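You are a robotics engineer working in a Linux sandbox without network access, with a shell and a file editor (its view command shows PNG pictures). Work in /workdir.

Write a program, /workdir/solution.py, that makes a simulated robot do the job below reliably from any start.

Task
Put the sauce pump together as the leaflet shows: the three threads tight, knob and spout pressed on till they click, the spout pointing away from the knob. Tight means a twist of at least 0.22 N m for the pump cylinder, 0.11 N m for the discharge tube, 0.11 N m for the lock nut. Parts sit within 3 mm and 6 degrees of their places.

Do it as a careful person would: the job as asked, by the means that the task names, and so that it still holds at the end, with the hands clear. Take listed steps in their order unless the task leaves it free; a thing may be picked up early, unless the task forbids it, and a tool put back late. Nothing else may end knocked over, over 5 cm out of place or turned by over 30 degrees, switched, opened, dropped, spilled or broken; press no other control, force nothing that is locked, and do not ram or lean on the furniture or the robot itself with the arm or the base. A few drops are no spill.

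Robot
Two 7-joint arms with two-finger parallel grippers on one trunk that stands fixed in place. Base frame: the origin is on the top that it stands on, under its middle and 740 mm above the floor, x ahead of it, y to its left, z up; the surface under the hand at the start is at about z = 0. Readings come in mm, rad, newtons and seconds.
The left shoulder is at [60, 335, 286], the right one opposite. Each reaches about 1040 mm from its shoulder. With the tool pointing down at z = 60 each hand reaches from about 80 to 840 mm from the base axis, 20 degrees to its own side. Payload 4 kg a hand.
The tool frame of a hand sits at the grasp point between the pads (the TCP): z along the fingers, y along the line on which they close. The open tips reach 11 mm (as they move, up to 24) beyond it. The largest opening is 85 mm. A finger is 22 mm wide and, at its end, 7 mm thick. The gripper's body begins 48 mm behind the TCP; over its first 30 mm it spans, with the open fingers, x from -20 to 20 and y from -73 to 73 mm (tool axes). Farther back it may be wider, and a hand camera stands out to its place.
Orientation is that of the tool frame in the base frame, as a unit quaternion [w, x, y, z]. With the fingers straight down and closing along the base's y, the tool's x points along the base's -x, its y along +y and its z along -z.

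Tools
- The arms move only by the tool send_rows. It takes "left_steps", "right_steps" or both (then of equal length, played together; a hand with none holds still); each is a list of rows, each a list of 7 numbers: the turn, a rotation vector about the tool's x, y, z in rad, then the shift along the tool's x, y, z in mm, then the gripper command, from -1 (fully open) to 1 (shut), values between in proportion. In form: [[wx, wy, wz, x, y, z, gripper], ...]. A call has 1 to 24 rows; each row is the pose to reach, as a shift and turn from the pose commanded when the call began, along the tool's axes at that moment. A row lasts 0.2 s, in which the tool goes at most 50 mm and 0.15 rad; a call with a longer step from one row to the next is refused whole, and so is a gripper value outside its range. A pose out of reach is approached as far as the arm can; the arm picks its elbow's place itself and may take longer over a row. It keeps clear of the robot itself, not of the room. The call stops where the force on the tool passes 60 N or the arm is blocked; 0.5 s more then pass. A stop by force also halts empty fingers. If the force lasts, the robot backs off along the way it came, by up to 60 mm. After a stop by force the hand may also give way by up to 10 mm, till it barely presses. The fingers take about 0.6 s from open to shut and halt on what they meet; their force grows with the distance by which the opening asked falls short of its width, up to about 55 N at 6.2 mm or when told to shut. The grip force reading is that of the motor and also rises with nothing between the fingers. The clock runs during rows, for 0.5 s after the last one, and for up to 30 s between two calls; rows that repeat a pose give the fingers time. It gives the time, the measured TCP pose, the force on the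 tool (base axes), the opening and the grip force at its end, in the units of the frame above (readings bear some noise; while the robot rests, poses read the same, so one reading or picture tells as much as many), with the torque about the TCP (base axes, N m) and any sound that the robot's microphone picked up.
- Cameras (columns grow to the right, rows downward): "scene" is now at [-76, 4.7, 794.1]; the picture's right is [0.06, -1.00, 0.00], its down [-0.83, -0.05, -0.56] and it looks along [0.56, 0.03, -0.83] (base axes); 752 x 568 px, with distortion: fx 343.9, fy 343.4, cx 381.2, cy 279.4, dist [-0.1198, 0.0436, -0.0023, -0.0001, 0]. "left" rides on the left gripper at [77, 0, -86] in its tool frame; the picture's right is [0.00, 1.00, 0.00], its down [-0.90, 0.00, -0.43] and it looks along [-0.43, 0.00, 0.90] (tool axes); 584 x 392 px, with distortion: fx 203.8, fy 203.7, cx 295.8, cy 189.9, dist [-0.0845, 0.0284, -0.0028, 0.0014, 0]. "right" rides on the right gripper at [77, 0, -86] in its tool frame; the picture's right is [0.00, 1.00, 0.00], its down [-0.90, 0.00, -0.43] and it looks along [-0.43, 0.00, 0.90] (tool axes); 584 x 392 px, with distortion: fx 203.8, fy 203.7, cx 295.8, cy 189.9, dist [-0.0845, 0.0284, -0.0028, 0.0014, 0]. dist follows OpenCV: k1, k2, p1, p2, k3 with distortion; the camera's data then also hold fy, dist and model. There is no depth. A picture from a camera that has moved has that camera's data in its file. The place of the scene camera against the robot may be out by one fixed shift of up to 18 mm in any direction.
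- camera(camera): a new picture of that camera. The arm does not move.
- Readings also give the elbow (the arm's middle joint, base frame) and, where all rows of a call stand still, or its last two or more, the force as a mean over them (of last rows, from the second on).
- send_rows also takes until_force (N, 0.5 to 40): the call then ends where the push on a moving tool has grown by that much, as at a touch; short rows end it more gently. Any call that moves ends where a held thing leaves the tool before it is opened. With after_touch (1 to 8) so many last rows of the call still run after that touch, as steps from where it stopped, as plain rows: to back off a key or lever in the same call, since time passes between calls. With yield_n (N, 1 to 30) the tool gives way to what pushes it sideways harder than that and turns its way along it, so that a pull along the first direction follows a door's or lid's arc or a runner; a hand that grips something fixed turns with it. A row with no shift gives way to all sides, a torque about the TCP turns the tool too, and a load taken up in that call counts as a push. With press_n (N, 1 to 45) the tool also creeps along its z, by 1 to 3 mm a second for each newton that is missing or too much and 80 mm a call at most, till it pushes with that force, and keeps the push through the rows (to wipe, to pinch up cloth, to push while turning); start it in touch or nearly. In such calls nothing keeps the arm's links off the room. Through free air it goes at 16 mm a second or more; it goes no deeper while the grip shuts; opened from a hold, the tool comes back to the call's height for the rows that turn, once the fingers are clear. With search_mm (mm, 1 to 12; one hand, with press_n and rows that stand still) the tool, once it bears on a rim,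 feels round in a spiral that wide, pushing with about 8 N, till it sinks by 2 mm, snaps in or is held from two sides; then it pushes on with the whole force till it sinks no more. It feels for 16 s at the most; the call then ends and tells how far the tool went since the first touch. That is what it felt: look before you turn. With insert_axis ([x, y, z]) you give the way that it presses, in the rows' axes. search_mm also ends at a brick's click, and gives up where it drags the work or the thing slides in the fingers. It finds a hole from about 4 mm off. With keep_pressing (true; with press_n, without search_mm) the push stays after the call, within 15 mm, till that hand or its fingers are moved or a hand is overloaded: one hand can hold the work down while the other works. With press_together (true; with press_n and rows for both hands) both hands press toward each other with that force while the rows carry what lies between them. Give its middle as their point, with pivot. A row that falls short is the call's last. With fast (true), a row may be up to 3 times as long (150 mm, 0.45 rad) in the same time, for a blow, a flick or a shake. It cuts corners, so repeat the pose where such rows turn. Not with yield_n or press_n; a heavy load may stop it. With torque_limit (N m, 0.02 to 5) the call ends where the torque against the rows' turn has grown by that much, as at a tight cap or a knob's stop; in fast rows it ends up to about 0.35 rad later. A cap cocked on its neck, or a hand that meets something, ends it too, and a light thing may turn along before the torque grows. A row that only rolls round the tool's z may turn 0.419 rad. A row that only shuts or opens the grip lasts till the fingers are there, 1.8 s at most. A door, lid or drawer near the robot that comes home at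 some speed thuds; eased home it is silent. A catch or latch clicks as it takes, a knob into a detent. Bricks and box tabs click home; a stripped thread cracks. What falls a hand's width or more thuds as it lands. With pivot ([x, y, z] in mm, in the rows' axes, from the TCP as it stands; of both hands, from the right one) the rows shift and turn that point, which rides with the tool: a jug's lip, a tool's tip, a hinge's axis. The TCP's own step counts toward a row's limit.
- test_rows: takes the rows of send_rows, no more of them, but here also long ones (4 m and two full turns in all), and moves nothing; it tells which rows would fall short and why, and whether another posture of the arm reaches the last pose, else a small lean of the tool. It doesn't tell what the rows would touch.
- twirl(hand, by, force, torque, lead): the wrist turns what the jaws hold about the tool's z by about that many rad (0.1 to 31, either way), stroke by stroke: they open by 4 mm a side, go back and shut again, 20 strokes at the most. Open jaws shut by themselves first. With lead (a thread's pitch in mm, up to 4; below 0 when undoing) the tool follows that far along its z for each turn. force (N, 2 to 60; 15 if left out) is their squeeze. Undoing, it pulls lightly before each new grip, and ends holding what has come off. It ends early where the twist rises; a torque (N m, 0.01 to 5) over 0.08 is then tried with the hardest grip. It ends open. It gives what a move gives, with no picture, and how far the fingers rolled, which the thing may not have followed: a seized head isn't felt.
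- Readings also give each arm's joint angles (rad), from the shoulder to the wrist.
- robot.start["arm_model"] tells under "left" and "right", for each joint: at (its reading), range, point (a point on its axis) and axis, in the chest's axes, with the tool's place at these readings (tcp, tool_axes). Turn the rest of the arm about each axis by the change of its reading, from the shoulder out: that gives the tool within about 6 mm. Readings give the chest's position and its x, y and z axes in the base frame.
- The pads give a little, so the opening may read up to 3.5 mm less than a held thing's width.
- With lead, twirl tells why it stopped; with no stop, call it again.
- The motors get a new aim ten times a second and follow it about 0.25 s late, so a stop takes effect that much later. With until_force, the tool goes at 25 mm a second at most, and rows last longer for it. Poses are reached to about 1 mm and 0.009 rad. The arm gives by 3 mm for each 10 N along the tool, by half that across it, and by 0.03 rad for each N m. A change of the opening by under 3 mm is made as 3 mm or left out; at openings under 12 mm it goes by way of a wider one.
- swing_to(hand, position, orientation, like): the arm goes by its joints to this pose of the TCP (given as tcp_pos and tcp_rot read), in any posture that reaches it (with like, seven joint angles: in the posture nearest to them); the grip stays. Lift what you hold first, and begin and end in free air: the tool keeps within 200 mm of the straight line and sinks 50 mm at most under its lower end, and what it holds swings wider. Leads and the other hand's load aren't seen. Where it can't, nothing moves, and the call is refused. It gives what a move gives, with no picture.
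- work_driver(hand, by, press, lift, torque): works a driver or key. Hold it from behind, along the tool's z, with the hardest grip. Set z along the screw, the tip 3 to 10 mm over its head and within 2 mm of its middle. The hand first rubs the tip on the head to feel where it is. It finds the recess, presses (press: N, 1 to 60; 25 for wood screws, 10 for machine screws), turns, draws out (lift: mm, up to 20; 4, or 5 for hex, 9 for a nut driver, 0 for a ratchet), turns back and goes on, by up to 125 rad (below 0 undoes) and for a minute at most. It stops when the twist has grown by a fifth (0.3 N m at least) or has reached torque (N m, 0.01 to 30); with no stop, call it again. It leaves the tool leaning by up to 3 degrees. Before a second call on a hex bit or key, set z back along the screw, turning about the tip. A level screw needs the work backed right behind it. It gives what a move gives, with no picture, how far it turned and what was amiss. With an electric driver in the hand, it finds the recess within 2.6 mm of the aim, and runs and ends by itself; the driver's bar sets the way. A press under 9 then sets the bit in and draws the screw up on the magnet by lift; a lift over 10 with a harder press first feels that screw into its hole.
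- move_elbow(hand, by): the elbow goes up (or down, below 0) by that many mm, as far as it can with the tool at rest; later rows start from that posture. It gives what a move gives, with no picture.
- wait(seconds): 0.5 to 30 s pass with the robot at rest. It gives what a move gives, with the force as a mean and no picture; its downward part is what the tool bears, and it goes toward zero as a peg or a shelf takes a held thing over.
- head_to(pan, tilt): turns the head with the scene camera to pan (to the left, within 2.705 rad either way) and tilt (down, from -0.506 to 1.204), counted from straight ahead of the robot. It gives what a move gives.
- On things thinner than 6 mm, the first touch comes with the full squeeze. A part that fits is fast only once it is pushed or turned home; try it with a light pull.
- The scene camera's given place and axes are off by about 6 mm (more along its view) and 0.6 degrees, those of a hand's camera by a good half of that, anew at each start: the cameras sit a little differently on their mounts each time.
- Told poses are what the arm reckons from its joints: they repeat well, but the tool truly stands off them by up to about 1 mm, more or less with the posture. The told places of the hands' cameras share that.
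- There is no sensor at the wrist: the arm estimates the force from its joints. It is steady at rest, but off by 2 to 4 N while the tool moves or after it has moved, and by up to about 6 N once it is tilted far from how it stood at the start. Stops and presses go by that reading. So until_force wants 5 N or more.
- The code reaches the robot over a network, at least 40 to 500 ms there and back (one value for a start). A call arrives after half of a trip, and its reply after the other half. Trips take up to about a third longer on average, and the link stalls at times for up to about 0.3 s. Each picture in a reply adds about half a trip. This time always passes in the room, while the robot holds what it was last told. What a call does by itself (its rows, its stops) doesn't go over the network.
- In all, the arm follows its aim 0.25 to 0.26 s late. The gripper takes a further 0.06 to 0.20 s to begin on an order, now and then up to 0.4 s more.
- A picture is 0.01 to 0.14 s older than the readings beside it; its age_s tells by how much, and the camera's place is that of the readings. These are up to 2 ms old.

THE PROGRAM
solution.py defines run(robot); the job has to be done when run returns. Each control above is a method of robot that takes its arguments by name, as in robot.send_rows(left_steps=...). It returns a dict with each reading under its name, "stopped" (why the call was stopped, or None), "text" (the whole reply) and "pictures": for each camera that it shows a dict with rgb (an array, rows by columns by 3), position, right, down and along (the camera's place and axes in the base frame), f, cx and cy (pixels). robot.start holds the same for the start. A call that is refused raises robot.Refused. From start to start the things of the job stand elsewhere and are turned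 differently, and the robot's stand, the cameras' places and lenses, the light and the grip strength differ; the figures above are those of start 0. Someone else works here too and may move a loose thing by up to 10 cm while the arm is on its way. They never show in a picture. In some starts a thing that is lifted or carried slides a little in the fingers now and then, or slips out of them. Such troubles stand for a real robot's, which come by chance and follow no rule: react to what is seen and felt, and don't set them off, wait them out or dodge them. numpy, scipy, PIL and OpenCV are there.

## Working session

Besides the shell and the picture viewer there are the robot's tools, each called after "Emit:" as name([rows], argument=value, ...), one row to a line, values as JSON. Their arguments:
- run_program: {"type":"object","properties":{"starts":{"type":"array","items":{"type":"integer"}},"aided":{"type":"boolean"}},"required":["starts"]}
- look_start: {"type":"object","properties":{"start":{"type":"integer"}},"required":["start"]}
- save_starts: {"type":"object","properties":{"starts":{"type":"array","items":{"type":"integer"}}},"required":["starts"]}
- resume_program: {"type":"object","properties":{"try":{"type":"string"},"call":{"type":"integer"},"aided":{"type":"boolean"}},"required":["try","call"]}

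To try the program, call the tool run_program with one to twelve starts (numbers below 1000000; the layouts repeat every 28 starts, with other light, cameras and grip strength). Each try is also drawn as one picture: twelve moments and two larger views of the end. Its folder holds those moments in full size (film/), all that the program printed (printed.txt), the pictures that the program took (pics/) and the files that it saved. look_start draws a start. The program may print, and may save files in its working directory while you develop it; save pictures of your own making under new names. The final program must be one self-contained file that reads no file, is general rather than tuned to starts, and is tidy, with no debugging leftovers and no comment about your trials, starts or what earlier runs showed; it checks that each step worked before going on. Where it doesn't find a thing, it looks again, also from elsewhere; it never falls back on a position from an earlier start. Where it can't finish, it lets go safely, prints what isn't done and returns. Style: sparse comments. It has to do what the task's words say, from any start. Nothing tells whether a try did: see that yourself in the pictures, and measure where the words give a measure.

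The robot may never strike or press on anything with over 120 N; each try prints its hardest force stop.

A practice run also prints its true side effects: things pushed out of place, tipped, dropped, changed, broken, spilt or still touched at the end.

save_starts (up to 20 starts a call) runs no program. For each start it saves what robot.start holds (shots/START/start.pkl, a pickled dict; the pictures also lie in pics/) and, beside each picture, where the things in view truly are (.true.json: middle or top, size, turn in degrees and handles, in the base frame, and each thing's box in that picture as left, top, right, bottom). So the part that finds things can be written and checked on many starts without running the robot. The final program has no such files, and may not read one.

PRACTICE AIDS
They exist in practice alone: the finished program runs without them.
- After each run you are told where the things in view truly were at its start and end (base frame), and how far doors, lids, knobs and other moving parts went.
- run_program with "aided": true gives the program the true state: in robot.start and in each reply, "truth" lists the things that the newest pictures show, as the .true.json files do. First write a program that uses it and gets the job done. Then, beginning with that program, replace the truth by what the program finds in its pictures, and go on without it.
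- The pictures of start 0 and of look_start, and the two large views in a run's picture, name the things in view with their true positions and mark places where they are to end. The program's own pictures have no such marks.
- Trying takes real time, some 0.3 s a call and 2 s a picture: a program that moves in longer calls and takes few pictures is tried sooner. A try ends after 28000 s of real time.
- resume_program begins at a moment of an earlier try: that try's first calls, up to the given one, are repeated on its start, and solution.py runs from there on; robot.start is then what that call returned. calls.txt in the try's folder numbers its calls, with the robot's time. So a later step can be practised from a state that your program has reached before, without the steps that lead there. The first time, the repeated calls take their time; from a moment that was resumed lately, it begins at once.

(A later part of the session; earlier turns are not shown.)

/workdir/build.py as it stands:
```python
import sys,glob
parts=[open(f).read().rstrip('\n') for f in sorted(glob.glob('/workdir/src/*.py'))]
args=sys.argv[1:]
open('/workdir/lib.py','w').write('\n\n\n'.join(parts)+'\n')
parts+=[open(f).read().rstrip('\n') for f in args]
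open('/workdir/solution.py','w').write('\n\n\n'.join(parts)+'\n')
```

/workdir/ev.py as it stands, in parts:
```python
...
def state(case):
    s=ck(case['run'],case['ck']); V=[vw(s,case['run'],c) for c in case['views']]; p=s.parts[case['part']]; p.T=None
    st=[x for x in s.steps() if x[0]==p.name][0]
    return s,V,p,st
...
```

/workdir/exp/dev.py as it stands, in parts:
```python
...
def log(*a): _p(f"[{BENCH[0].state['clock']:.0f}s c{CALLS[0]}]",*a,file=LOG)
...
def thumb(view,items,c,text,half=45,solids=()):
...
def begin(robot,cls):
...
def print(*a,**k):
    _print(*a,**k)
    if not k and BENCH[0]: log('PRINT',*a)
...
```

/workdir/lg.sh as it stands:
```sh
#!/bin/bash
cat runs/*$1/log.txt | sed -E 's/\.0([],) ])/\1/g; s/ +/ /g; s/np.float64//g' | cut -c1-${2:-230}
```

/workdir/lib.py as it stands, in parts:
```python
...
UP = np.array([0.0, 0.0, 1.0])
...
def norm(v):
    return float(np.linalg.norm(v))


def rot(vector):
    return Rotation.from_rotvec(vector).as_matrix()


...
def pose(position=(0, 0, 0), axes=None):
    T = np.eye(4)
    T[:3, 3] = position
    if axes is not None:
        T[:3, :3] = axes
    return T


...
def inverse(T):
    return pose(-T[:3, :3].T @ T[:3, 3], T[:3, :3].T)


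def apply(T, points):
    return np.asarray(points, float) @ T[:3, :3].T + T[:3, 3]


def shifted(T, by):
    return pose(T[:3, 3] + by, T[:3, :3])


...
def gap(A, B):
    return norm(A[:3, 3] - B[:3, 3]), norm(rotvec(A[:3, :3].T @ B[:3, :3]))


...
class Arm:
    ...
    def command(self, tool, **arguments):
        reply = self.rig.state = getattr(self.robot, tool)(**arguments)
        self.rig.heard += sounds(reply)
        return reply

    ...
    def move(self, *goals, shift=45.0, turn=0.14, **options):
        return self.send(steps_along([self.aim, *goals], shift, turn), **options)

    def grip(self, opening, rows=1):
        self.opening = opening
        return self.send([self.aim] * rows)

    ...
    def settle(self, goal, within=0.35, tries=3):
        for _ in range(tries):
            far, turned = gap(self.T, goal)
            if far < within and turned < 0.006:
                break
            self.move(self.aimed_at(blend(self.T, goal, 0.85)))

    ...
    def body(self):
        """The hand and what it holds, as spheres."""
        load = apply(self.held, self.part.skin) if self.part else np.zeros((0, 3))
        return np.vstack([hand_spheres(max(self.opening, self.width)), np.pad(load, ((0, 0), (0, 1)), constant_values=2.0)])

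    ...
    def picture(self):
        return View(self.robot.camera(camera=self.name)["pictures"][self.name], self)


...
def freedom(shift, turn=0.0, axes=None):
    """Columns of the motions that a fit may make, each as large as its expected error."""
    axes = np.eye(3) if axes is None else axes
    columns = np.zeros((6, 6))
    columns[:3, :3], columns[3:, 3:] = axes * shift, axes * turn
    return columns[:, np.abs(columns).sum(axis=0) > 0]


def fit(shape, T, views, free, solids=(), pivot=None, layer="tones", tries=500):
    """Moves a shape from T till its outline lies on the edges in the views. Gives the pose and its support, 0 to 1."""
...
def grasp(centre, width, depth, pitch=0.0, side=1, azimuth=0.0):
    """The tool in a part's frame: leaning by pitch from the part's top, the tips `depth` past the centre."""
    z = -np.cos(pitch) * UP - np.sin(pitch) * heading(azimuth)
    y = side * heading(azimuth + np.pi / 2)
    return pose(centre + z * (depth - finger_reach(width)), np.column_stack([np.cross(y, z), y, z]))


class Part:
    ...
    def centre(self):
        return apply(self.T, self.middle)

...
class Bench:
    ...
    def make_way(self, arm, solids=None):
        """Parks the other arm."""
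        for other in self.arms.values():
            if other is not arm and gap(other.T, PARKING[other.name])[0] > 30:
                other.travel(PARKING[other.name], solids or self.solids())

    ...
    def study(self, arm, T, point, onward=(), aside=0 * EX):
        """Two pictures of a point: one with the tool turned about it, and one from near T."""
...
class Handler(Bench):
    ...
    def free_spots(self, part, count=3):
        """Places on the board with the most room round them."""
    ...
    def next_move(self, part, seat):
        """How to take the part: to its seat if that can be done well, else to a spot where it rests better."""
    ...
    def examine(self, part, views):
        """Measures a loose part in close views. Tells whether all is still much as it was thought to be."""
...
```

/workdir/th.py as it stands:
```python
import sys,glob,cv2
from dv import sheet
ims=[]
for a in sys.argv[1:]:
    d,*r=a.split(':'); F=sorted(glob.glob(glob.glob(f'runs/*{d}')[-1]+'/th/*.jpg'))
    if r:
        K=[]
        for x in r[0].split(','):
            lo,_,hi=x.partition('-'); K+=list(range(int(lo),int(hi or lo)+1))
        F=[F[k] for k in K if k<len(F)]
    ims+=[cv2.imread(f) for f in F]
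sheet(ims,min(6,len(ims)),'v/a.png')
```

Emit:
resume_program(try="052_start108", call=110, aided=true)

```text
start 108: the program ran to its end; ended at 370 s after 92 calls; force stops 0; side effects: none; picture: runs/054_start108/film.png
truly, at the start (base frame, mm): large valve ball middle [370.0, 211.0, 20.0], turned -158.0 degrees; small valve ball middle [396.0, 144.0, 19.0], turned 3.0 degrees; cylinder seal middle [651.0, -28.0, 23.0], turned 135.0 degrees; plunger middle [897.0, -160.0, 10.0], turned -135.0 degrees; bridge plate middle [435.0, 230.0, 24.0], turned 135.0 degrees; guide bush middle [539.0, -155.0, 20.0], turned -158.0 degrees; gauging collar middle [752.0, -108.0, 22.0], turned 135.0 degrees; gauging collar middle [706.0, -154.0, 22.0], turned 135.0 degrees; return spring middle [700.0, 16.0, 37.0], turned -4.0 degrees; spring washer middle [516.0, 106.0, 24.0], turned 135.0 degrees; pump cylinder middle [435.0, -135.0, 26.0], turned -167.0 degrees; discharge tube middle [257.0, 163.0, 23.0], turned 103.0 degrees; lock nut middle [626.0, 101.0, 18.0], turned -141.0 degrees; pump knob middle [353.0, 117.0, 28.0], turned -34.0 degrees; pump spout middle [395.0, -64.0, 17.0], turned 119.0 degrees; sauce pump leaflet middle [256.0, -158.0, 133.0], turned 140.0 degrees
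truly, at the end (base frame, mm): large valve ball middle [502.0, -27.0, 34.0], turned 134.0 degrees; small valve ball middle [457.0, 16.0, 33.0], turned -42.0 degrees; cylinder seal middle [672.0, -27.0, 35.0], turned 90.0 degrees; plunger middle [897.0, -160.0, 10.0], turned -135.0 degrees; bridge plate middle [435.0, 230.0, 24.0], turned 135.0 degrees; guide bush middle [539.0, -155.0, 20.0], turned -158.0 degrees; gauging collar middle [752.0, -108.0, 22.0], turned 135.0 degrees; gauging collar middle [706.0, -154.0, 22.0], turned 135.0 degrees; return spring middle [700.0, 16.0, 37.0], turned -4.0 degrees; spring washer middle [516.0, 106.0, 24.0], turned 135.0 degrees; pump cylinder middle [435.0, -135.0, 26.0], turned -167.0 degrees; discharge tube middle [260.0, 163.0, 23.0], turned 45.0 degrees; lock nut middle [626.0, 101.0, 18.0], turned -141.0 degrees; pump knob middle [353.0, 117.0, 28.0], turned -34.0 degrees; pump spout middle [395.0, -64.0, 17.0], turned 119.0 degrees; pump drying board middle [516.0, 21.0, 13.0], turned 135.0 degrees
checkpoint (0.568555772028236, '/workdir/runs/052_start108/ck_110.pkl')
```

```bash
cd /workdir; cat runs/054_start108/log.txt | cut -c1-260 | head -50
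```

```text
[257s c110] plan seal 0.7s right final w 45.0 pitch 0 tool tilt 1 -> 0 from [-129.9 -105.2   22.7] t 1.2
[265s c115] examine seal 0.2s True [-130.8 -104.6   22.5] t 0.0 like 1.17 th [0, 1]
[265s c116] {'name': 'cylinder seal', 'centre': [651.0, -28.0, 23.0], 'size': [45.0, 45.0, 5.0], 'yaw': 135.0, 'tilt': 0, 'foot_top_z': [20.0, 25.0]}
[273s c123]   shut w43.1 f1.9 z0 [ 0.   0.1 12.4] [-0.2  0.4 11.3] t1 w43.1 f1.9
[274s c125]   step 2.3 23.0 [-0.2  0.2 13.6] t1 w42.8 f0.3 [ 1.1 -0.5 -0.9]
[275s c127]   step 2.9 24.0 [-0.5  0.1 13.2] t1 w43.1 f2.0 [ 1.8 -0.7 -1.7]
[276s c129]   step 5.6 24.0 [-0.1 -0.2 15.9] t1 w43.1 f0.7 [ 0.3 -0.8 -2.2]
[277s c131]   step 5.9 24.0 [-0.1 -0.3 16.2] t1 w43.1 f1.2 [ 0.1 -1.  -2.9]
[279s c133]   step 7.9 24.0 [ 0.  -0.2 18.2] t0 w43.1 f0.7 [ 1.7 -1.7 -1.4]
[279s c133] T 0 11 9 43.1 52 lost 24.0 w43.1 f1.9 z0 [ 0.   0.1 12.4] camx 0.0
[284s c140]   > wait {'seconds': 6.0} 
[291s c141] T 0 11 9 43.4 52 OK   28.0 w43.1 f0.0 z0 [ 0.  -0.4 12.6] | [-0.3 -0.4 15.3] t0 w43.1 f0.0 | [-0.3  0.5 15.2] t0 w43.1 f0.1 camx 0.0
[299s c152]   > wait {'seconds': 6.0} 
[305s c153] T 0 11 9 43.45 52 OK   28.0 w43.1 f0.2 z0 [-0.2  0.4 13. ] | [-0.8 -0.2 15.2] t2 w43.7 f0.6 | [-0.5 -0.  15.4] t2 w43.7 f0.2 camx 0.0
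[313s c164]   > wait {'seconds': 6.0} 
[320s c165] T 0 11 9 43.35 47 OK   28.0 w43.1 f0.1 z0 [-0.2  0.4 12.7] | [-0.5  0.4 16. ] t0 w43.7 f0.7 | [-0.5  0.2 15.8] t0 w43.7 f0.3 camx 0.0
[327s c174]   > wait {'seconds': 6.0} 
[334s c175] T 0 11 9 43.4 70 OK   27.0 w43.7 f0.1 z0 [ 0.   0.3 13.4] | [-0.7 -0.5 16.9] t1 w43.7 f0.3 | [-0.8 -0.3 16.9] t1 w43.7 f0.4 camx 0.0
[342s c186]   > wait {'seconds': 6.0} 
[349s c187] T 0 11 9 43.1 47 OK   27.0 w43.7 f0.0 z0 [-0.6 -0.2 12.7] | [-1.1 -0.4 16.2] t1 w43.7 f0.5 | [-1.  -0.4 16.4] t1 w43.7 f0.2 camx 0.0
[358s c198]   > wait {'seconds': 6.0} 
[365s c199] T 0 11 9 43.6 47 OK   27.0 w43.7 f0.0 z0 [ 0.2  0.3 13.3] | [ 0.7 -0.5 17. ] t14 w43.7 f1.3 | [ 0.7 -0.3 17. ] t14 w43.7 f1.2 camx 0.0
[369s c202] not home {'name': 'cylinder seal', 'centre': [672.0, -27.0, 35.0], 'size': [45.0, 45.0, 5.0], 'yaw': 90.0, 'tilt': 90, 'foot_top_z': [3.0, 66.0]}
```

```bash
cd /workdir && cat > exp/x5.py <<'E'
def run(robot):
    s,fresh=begin(robot,Assembler)
    try:
        p=s.parts['seal']; seat=s.body.T@pose((-24,0,31.5))
        (arm,way,p.T,end),final=s.next_move(p,seat); s.make_way(arm); arm.grip(70)
        tool=p.T@way[0]; V=s.study(arm,tool@pose((0,0,-50)),p.centre,[tool]); s.examine(p,V)
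        c0=p.centre.copy(); F=lambda: s.state[arm.name+'_gripper_force']
        def seal():
            T=[t for t in s.robot.camera(camera=arm.name)['truth'] if t['name']=='cylinder seal']
            if not T: T=[t for t in s.robot.camera(camera='scene')['truth'] if t['name']=='cylinder seal']
            return T[0]
        def rel(t): return f"{apply(inverse(arm.T),t['centre']).round(1)} t{t['tilt']} w{arm.width} f{F()}"
        def place(c,yaw,b,w=43.5,dy=0):
            tools=np.array([pose(c,rot(UP*np.radians(yaw+30*k)))@grasp(np.zeros(3),w,b)@pose((0,dy,0)) for k in range(12)])
            return tools[np.argmin([gap(tool,T)[1] for T in tools])]
        def trial(c,t,dyaw,b,ask,lift,adapt=True):
            T1=place(c,t['yaw']+15+dyaw,b); arm.grip(52); arm.aim=arm.T; arm.move(T1,shift=8); arm.settle(T1,.5,2); x=''
            for k in range(8):
                arm.grip(ask); x+=f' {ask:.1f}:{arm.width}/{F()}'
                if F()<1.0 or not adapt: break
                ask+=0.25+0.06*min(F(),8); arm.grip(52)
            arm.move(shifted(arm.aim,lift*UP),shift=9); t=seal(); x+=' | '+rel(t); up=t['centre'][2]>c[2]+2
            if up: arm.command('wait',seconds=8.); t=seal(); x+=' | '+rel(t); up=t['centre'][2]>c[2]+2
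            log('T',dyaw,b,'OK  ' if up else 'lost',x)
            return t,up
        t=seal()
        for dyaw in (15,8,4,0,0):
            t,up=trial(c0,t,dyaw,9,43.3,10)
            if dyaw==0 and up: break
            if up: arm.move(shifted(arm.aim,(c0-t['centre']+3*UP)*UP),shift=3)
            arm.grip(52); t=seal()
            if t['centre'][2]>24: log('not home',t); return
        spot=s.free_spots(p)[0][0]; spot=min([x for x,_ in s.free_spots(p)],key=lambda x:norm(x-c0))
        arm.move(shifted(arm.aim,30*UP),shifted(arm.aim,30*UP+(spot-c0)*(1,1,0)),shift=20); t=seal(); log('carried',rel(t))
        arm.move(shifted(arm.aim,UP*(15-arm.T[2,3]+21.7)),shift=8); arm.grip(56); arm.move(shifted(arm.aim,12*UP))
        def where():
            t=seal(); p.T=pose(np.array(t['centre'])-2.5*UP); v=arm.picture(); p.T=fit(p.shape,pose(np.r_[p.T[:2,3],12]),[v],freedom((1,1,0)))[0]; return t,p.centre,v
        for dyaw,ask,adapt in ((0,43.3,1),(0,43.0,1),(0,42.7,1),(8,43.3,1),(15,43.3,1),(0,42,0),(0,40,0),(0,36,0)):
            t,c,v=where()
            if t['tilt']>4 or t['centre'][2]>16: log('not flat',t); return
            t,up=trial(c,t,dyaw,1.3,ask,8,adapt); thumb(arm.picture(),[],t['centre'],f'{dyaw} {ask}',55)
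            if up: arm.move(shifted(arm.aim,-6*UP),shift=3)
            arm.grip(56); arm.move(shifted(arm.aim,8*UP))
        for ask in (6,0):
            t,c,v=where(); thumb(v,[],c,'loose',55)
            T1=place(c,t['yaw']+15,1.3,10,17); arm.grip(20); arm.move(shifted(T1,10*UP)); arm.move(T1,shift=4); arm.settle(T1,.5,2); arm.grip(ask); x=rel(seal())
            arm.move(shifted(arm.aim,15*UP),shift=8); t=seal(); x+=' | '+rel(t); thumb(arm.picture(),[],t['centre'],'wall',55); arm.command('wait',seconds=8.); log('wall',ask,x,'|',rel(seal()))
            arm.move(shifted(arm.aim,-13*UP),shift=8); arm.grip(20); arm.move(shifted(arm.aim,15*UP)); arm.grip(56)
    except Exception: log(traceback.format_exc()); print(traceback.format_exc()[-400:])
E
python3 build.py exp/dev.py exp/x5.py
```

```text
(no output)
```

Emit:
resume_program(try="052_start108", call=110, aided=true)

```text
start 108: the program ran to its end; ended at 493 s after 208 calls; force stops 0; side effects: none; picture: runs/055_start108/film.png
truly, at the start (base frame, mm): large valve ball middle [370.0, 211.0, 20.0], turned -158.0 degrees; small valve ball middle [396.0, 144.0, 19.0], turned 3.0 degrees; cylinder seal middle [651.0, -28.0, 23.0], turned 135.0 degrees; plunger middle [897.0, -160.0, 10.0], turned -135.0 degrees; bridge plate middle [435.0, 230.0, 24.0], turned 135.0 degrees; guide bush middle [539.0, -155.0, 20.0], turned -158.0 degrees; gauging collar middle [752.0, -108.0, 22.0], turned 135.0 degrees; gauging collar middle [706.0, -154.0, 22.0], turned 135.0 degrees; return spring middle [700.0, 16.0, 37.0], turned -4.0 degrees; spring washer middle [516.0, 106.0, 24.0], turned 135.0 degrees; pump cylinder middle [435.0, -135.0, 26.0], turned -167.0 degrees; discharge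 tube middle [257.0, 163.0, 23.0], turned 103.0 degrees; lock nut middle [626.0, 101.0, 18.0], turned -141.0 degrees; pump knob middle [353.0, 117.0, 28.0], turned -34.0 degrees; pump spout middle [395.0, -64.0, 17.0], turned 119.0 degrees; sauce pump leaflet middle [256.0, -158.0, 133.0], turned 140.0 degrees
truly, at the end (base frame, mm): large valve ball middle [502.0, -27.0, 34.0], turned 134.0 degrees; cylinder seal middle [584.0, -91.0, 15.0], turned 135.0 degrees; bridge plate middle [435.0, 230.0, 24.0], turned 135.0 degrees; guide bush middle [539.0, -155.0, 20.0], turned -158.0 degrees; gauging collar middle [752.0, -108.0, 22.0], turned 135.0 degrees; gauging collar middle [706.0, -154.0, 22.0], turned 135.0 degrees; return spring middle [700.0, 16.0, 37.0], turned -4.0 degrees; spring washer middle [516.0, 106.0, 24.0], turned 135.0 degrees; pump cylinder middle [435.0, -135.0, 26.0], turned -167.0 degrees; discharge tube middle [260.0, 163.0, 23.0], turned 45.0 degrees; lock nut middle [626.0, 101.0, 18.0], turned -141.0 degrees; pump knob middle [353.0, 117.0, 28.0], turned -34.0 degrees; pump spout middle [395.0, -64.0, 17.0], turned 119.0 degrees; pump body middle [484.0, -10.0, 25.0], turned 135.0 degrees; pump drying board middle [516.0, 21.0, 13.0], turned 135.0 degrees; sauce pump leaflet middle [256.0, -158.0, 133.0], turned 140.0 degrees
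checkpoint (0.568555772028236, '/workdir/runs/052_start108/ck_110.pkl')
```

```bash
cd /workdir; cat runs/055_start108/log.txt | grep -v "> wait" | cut -c1-260 | head -50; python3 th.py 055_start108
```

```text
[257s c110] plan seal 0.7s right final w 45.0 pitch 0 tool tilt 1 -> 0 from [-129.9 -105.2   22.7] t 1.2
[266s c115] examine seal 0.2s True [-130.6 -104.7   22.5] t 0.0 like 1.17 th [0, 1]
[289s c130] T 15 9 OK    43.3:44.8/8.2 44.0:44.8/2.7 44.4:44.8/1.4 44.8:44.8/0.3 | [-0.4  0.1 12.1] t0 w44.8 f0.1 | [-0.6  0.1 12.2] t0 w44.8 f0.1
[313s c148] T 8 9 OK    43.3:44.5/2.7 43.7:44.5/4.8 44.2:44.5/1.7 44.6:44.5/0.1 | [-0.1 -0.7 13.3] t0 w44.5 f0.4 | [-0.2  0.1 12.8] t0 w44.5 f0.8
[333s c162] T 4 9 OK    43.3:44.0/2.7 43.7:44.0/0.5 | [-0.2 -0.5 12.2] t0 w44.0 f0.0 | [-0.2  0.3 12.9] t0 w44.0 f0.2
[350s c174] T 0 9 OK    43.3:43.1/1.6 43.6:43.1/0.4 | [ 0.  -0.3 12.2] t0 w43.1 f0.3 | [-0.2  0.6 11.6] t0 w43.1 f0.3
[353s c176] carried [-0.5  0.1 12.1] t0 w43.1 f0.4
[372s c190] T 0 1.3 OK    43.3:43.7/0.6 | [ 0.3 -0.3 20.3] t0 w43.7 f0.8 | [ 0.4 -0.  20.3] t0 w43.7 f0.6
[390s c205] T 0 1.3 OK    43.0:43.7/0.2 | [ 0.  -0.2 20.9] t0 w43.7 f0.1 | [-0.1 -0.3 20.5] t0 w43.7 f0.2
[400s c218] T 0 1.3 lost  42.7:42.3/0.0 | [-1.  -0.6 28.7] t0 w42.3 f0.0
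[411s c232] T 8 1.3 lost  43.3:43.7/1.4 43.6:44.0/0.7 | [-1.   0.5 28. ] t0 w43.7 f0.1
[420s c243] T 15 1.3 lost  43.3:44.0/0.8 | [ 0.9  0.2 28.8] t0 w43.7 f0.0
[429s c255] T 0 1.3 lost  42.0:42.0/0.7 | [-0.2 -0.8 28.3] t0 w41.7 f0.0
[438s c267] T 0 1.3 lost  40.0:40.0/0.9 | [-0.  1. 29.] t0 w39.5 f0.1
[447s c279] T 0 1.3 lost  36.0:36.1/1.0 | [-1.1  0.1 27.9] t0 w35.6 f0.1
[466s c296] wall 6 [ -0.4 -17.5  22.3] t0 w8.7 f16.5 | [ -0.3 -17.8  23.2] t0 w8.7 f15.7 | [ -0.4 -18.   22.1] t0 w8.7 f15.7
[488s c314] wall 0 [  0.2 -17.2  22.4] t0 w8.7 f60.6 | [  0.5 -17.8  23.2] t0 w8.7 f60.5 | [  0.1 -18.1  22.6] t0 w8.7 f60.6
```

View /workdir/v/a.png

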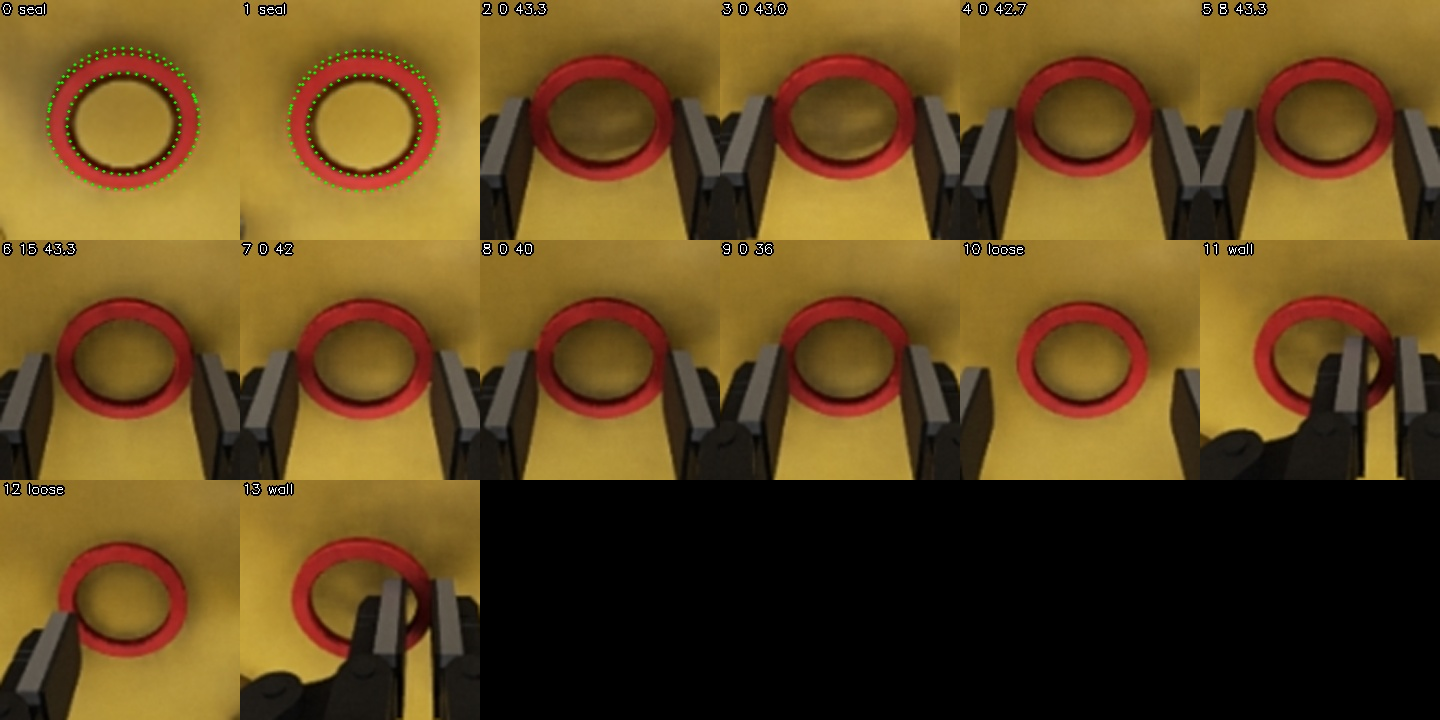

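```bash
cd /workdir
for s in 84 85 87 89 90 91 93 94 100; do echo == $s $(./lg.sh 052_start$s 200 | grep -E "true_plate" | tail -1 | sed 's/.*hole//') $(./lg.sh 052_start$s 200 | grep -E "plan guide bush.*final" | tail -1 | awk '{print $7}'); ./lg.sh 052_start$s 200 | grep -E "probe guide bush.*/2.5|inspect guide" | sed -E 's/.*sunk ([^/]*)\/2.5 end (\[[^]]*\]) F (\[.*\]).*/\1\2/; s/.*inspect guide bush like [0-9.]+ d (\[[^]]*\]).*/=>\1/' | tr '\n' ' '; echo; done
```

```text
== 84 [-23.8 -0.2 116. ] right
2.3[-24.5 -1. 118.7] =>[ 0.6 -0.5 2.5] =>[ 0.5 -0.4 2.4] -1.5[-22.3 0. 122.5] -1.2[-21.4 -0.4 122.2] 3.8[-23.4 0.1 117.2] =>[-0. -0.2 2.5] =>[-0.1 -0.2 2.3] -1.1[-22.3 0.2 122.2] -1.1[-21.8 -0. 122.1] 4.1[-23.7 -0.1 116.9] =>[-0.1 -0.4 1.8] 
== 85 [-23.5 0.7 116. ] right
3.6[-23.3 -0.4 117.4] =>[ 0.1 0.3 -0.1] 
== 87 [-24.7 -1.1 116. ] right
0.4[-24.1 -0.6 120.7] 0.5[-22.4 -1.3 120.5] 0.5[-25.2 -1.8 120.6] 0.4[-24.5 0.3 120.6] 3.0[-24.1 -1.7 118. ] =>[ 0.2 -0.7 0.4] 
== 89 [-24.6 1. 116. ] right
3.9[-24.9 0.1 117.1] =>[-0.3 0.1 0.5] 
== 90 [-24.9 0.2 116. ] left
-0.0[-25.7 1.5 121. ] 0.1[-25.2 2.6 120.9] -0.0[-25.4 -0.6 121. ] -0.0[-26.9 1.7 121. ] 3.5[-24.3 1.8 117.5] =>[ 0.2 -0.1 0.9] 
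== 91 [-23.6 0.4 116. ] right
3.4[-22.2 -0.4 117.6] =>[0.1 0.1 0.9] 
== 93 [-24. 0.6 116. ] right
0.4[-25.6 -0.5 120.6] 0.3[-26.1 -1.1 120.7] 0.3[-23.4 -0.8 120.7] 0.9[-25.2 -0.8 120.1] 0.8[-23.5 0.9 120.2] 0.6[-27.2 0. 120.4] 0.6[-22.6 -1.1 120.4] 0.9[-25.6 -0.9 120.1] 4.1[-23.9 0.3 116.9] =>[ 0.1 -0.6 -0. ] 
== 94 [-24.9 0.1 116. ] left
3.3[-24.8 0.5 117.7] =>[-0.6 0.1 -0.2] 
== 100 [-25. 1.1 116. ] right
4.4[-24.9 0.7 116.6] =>[-0.2 0.3 -0.7] 
```

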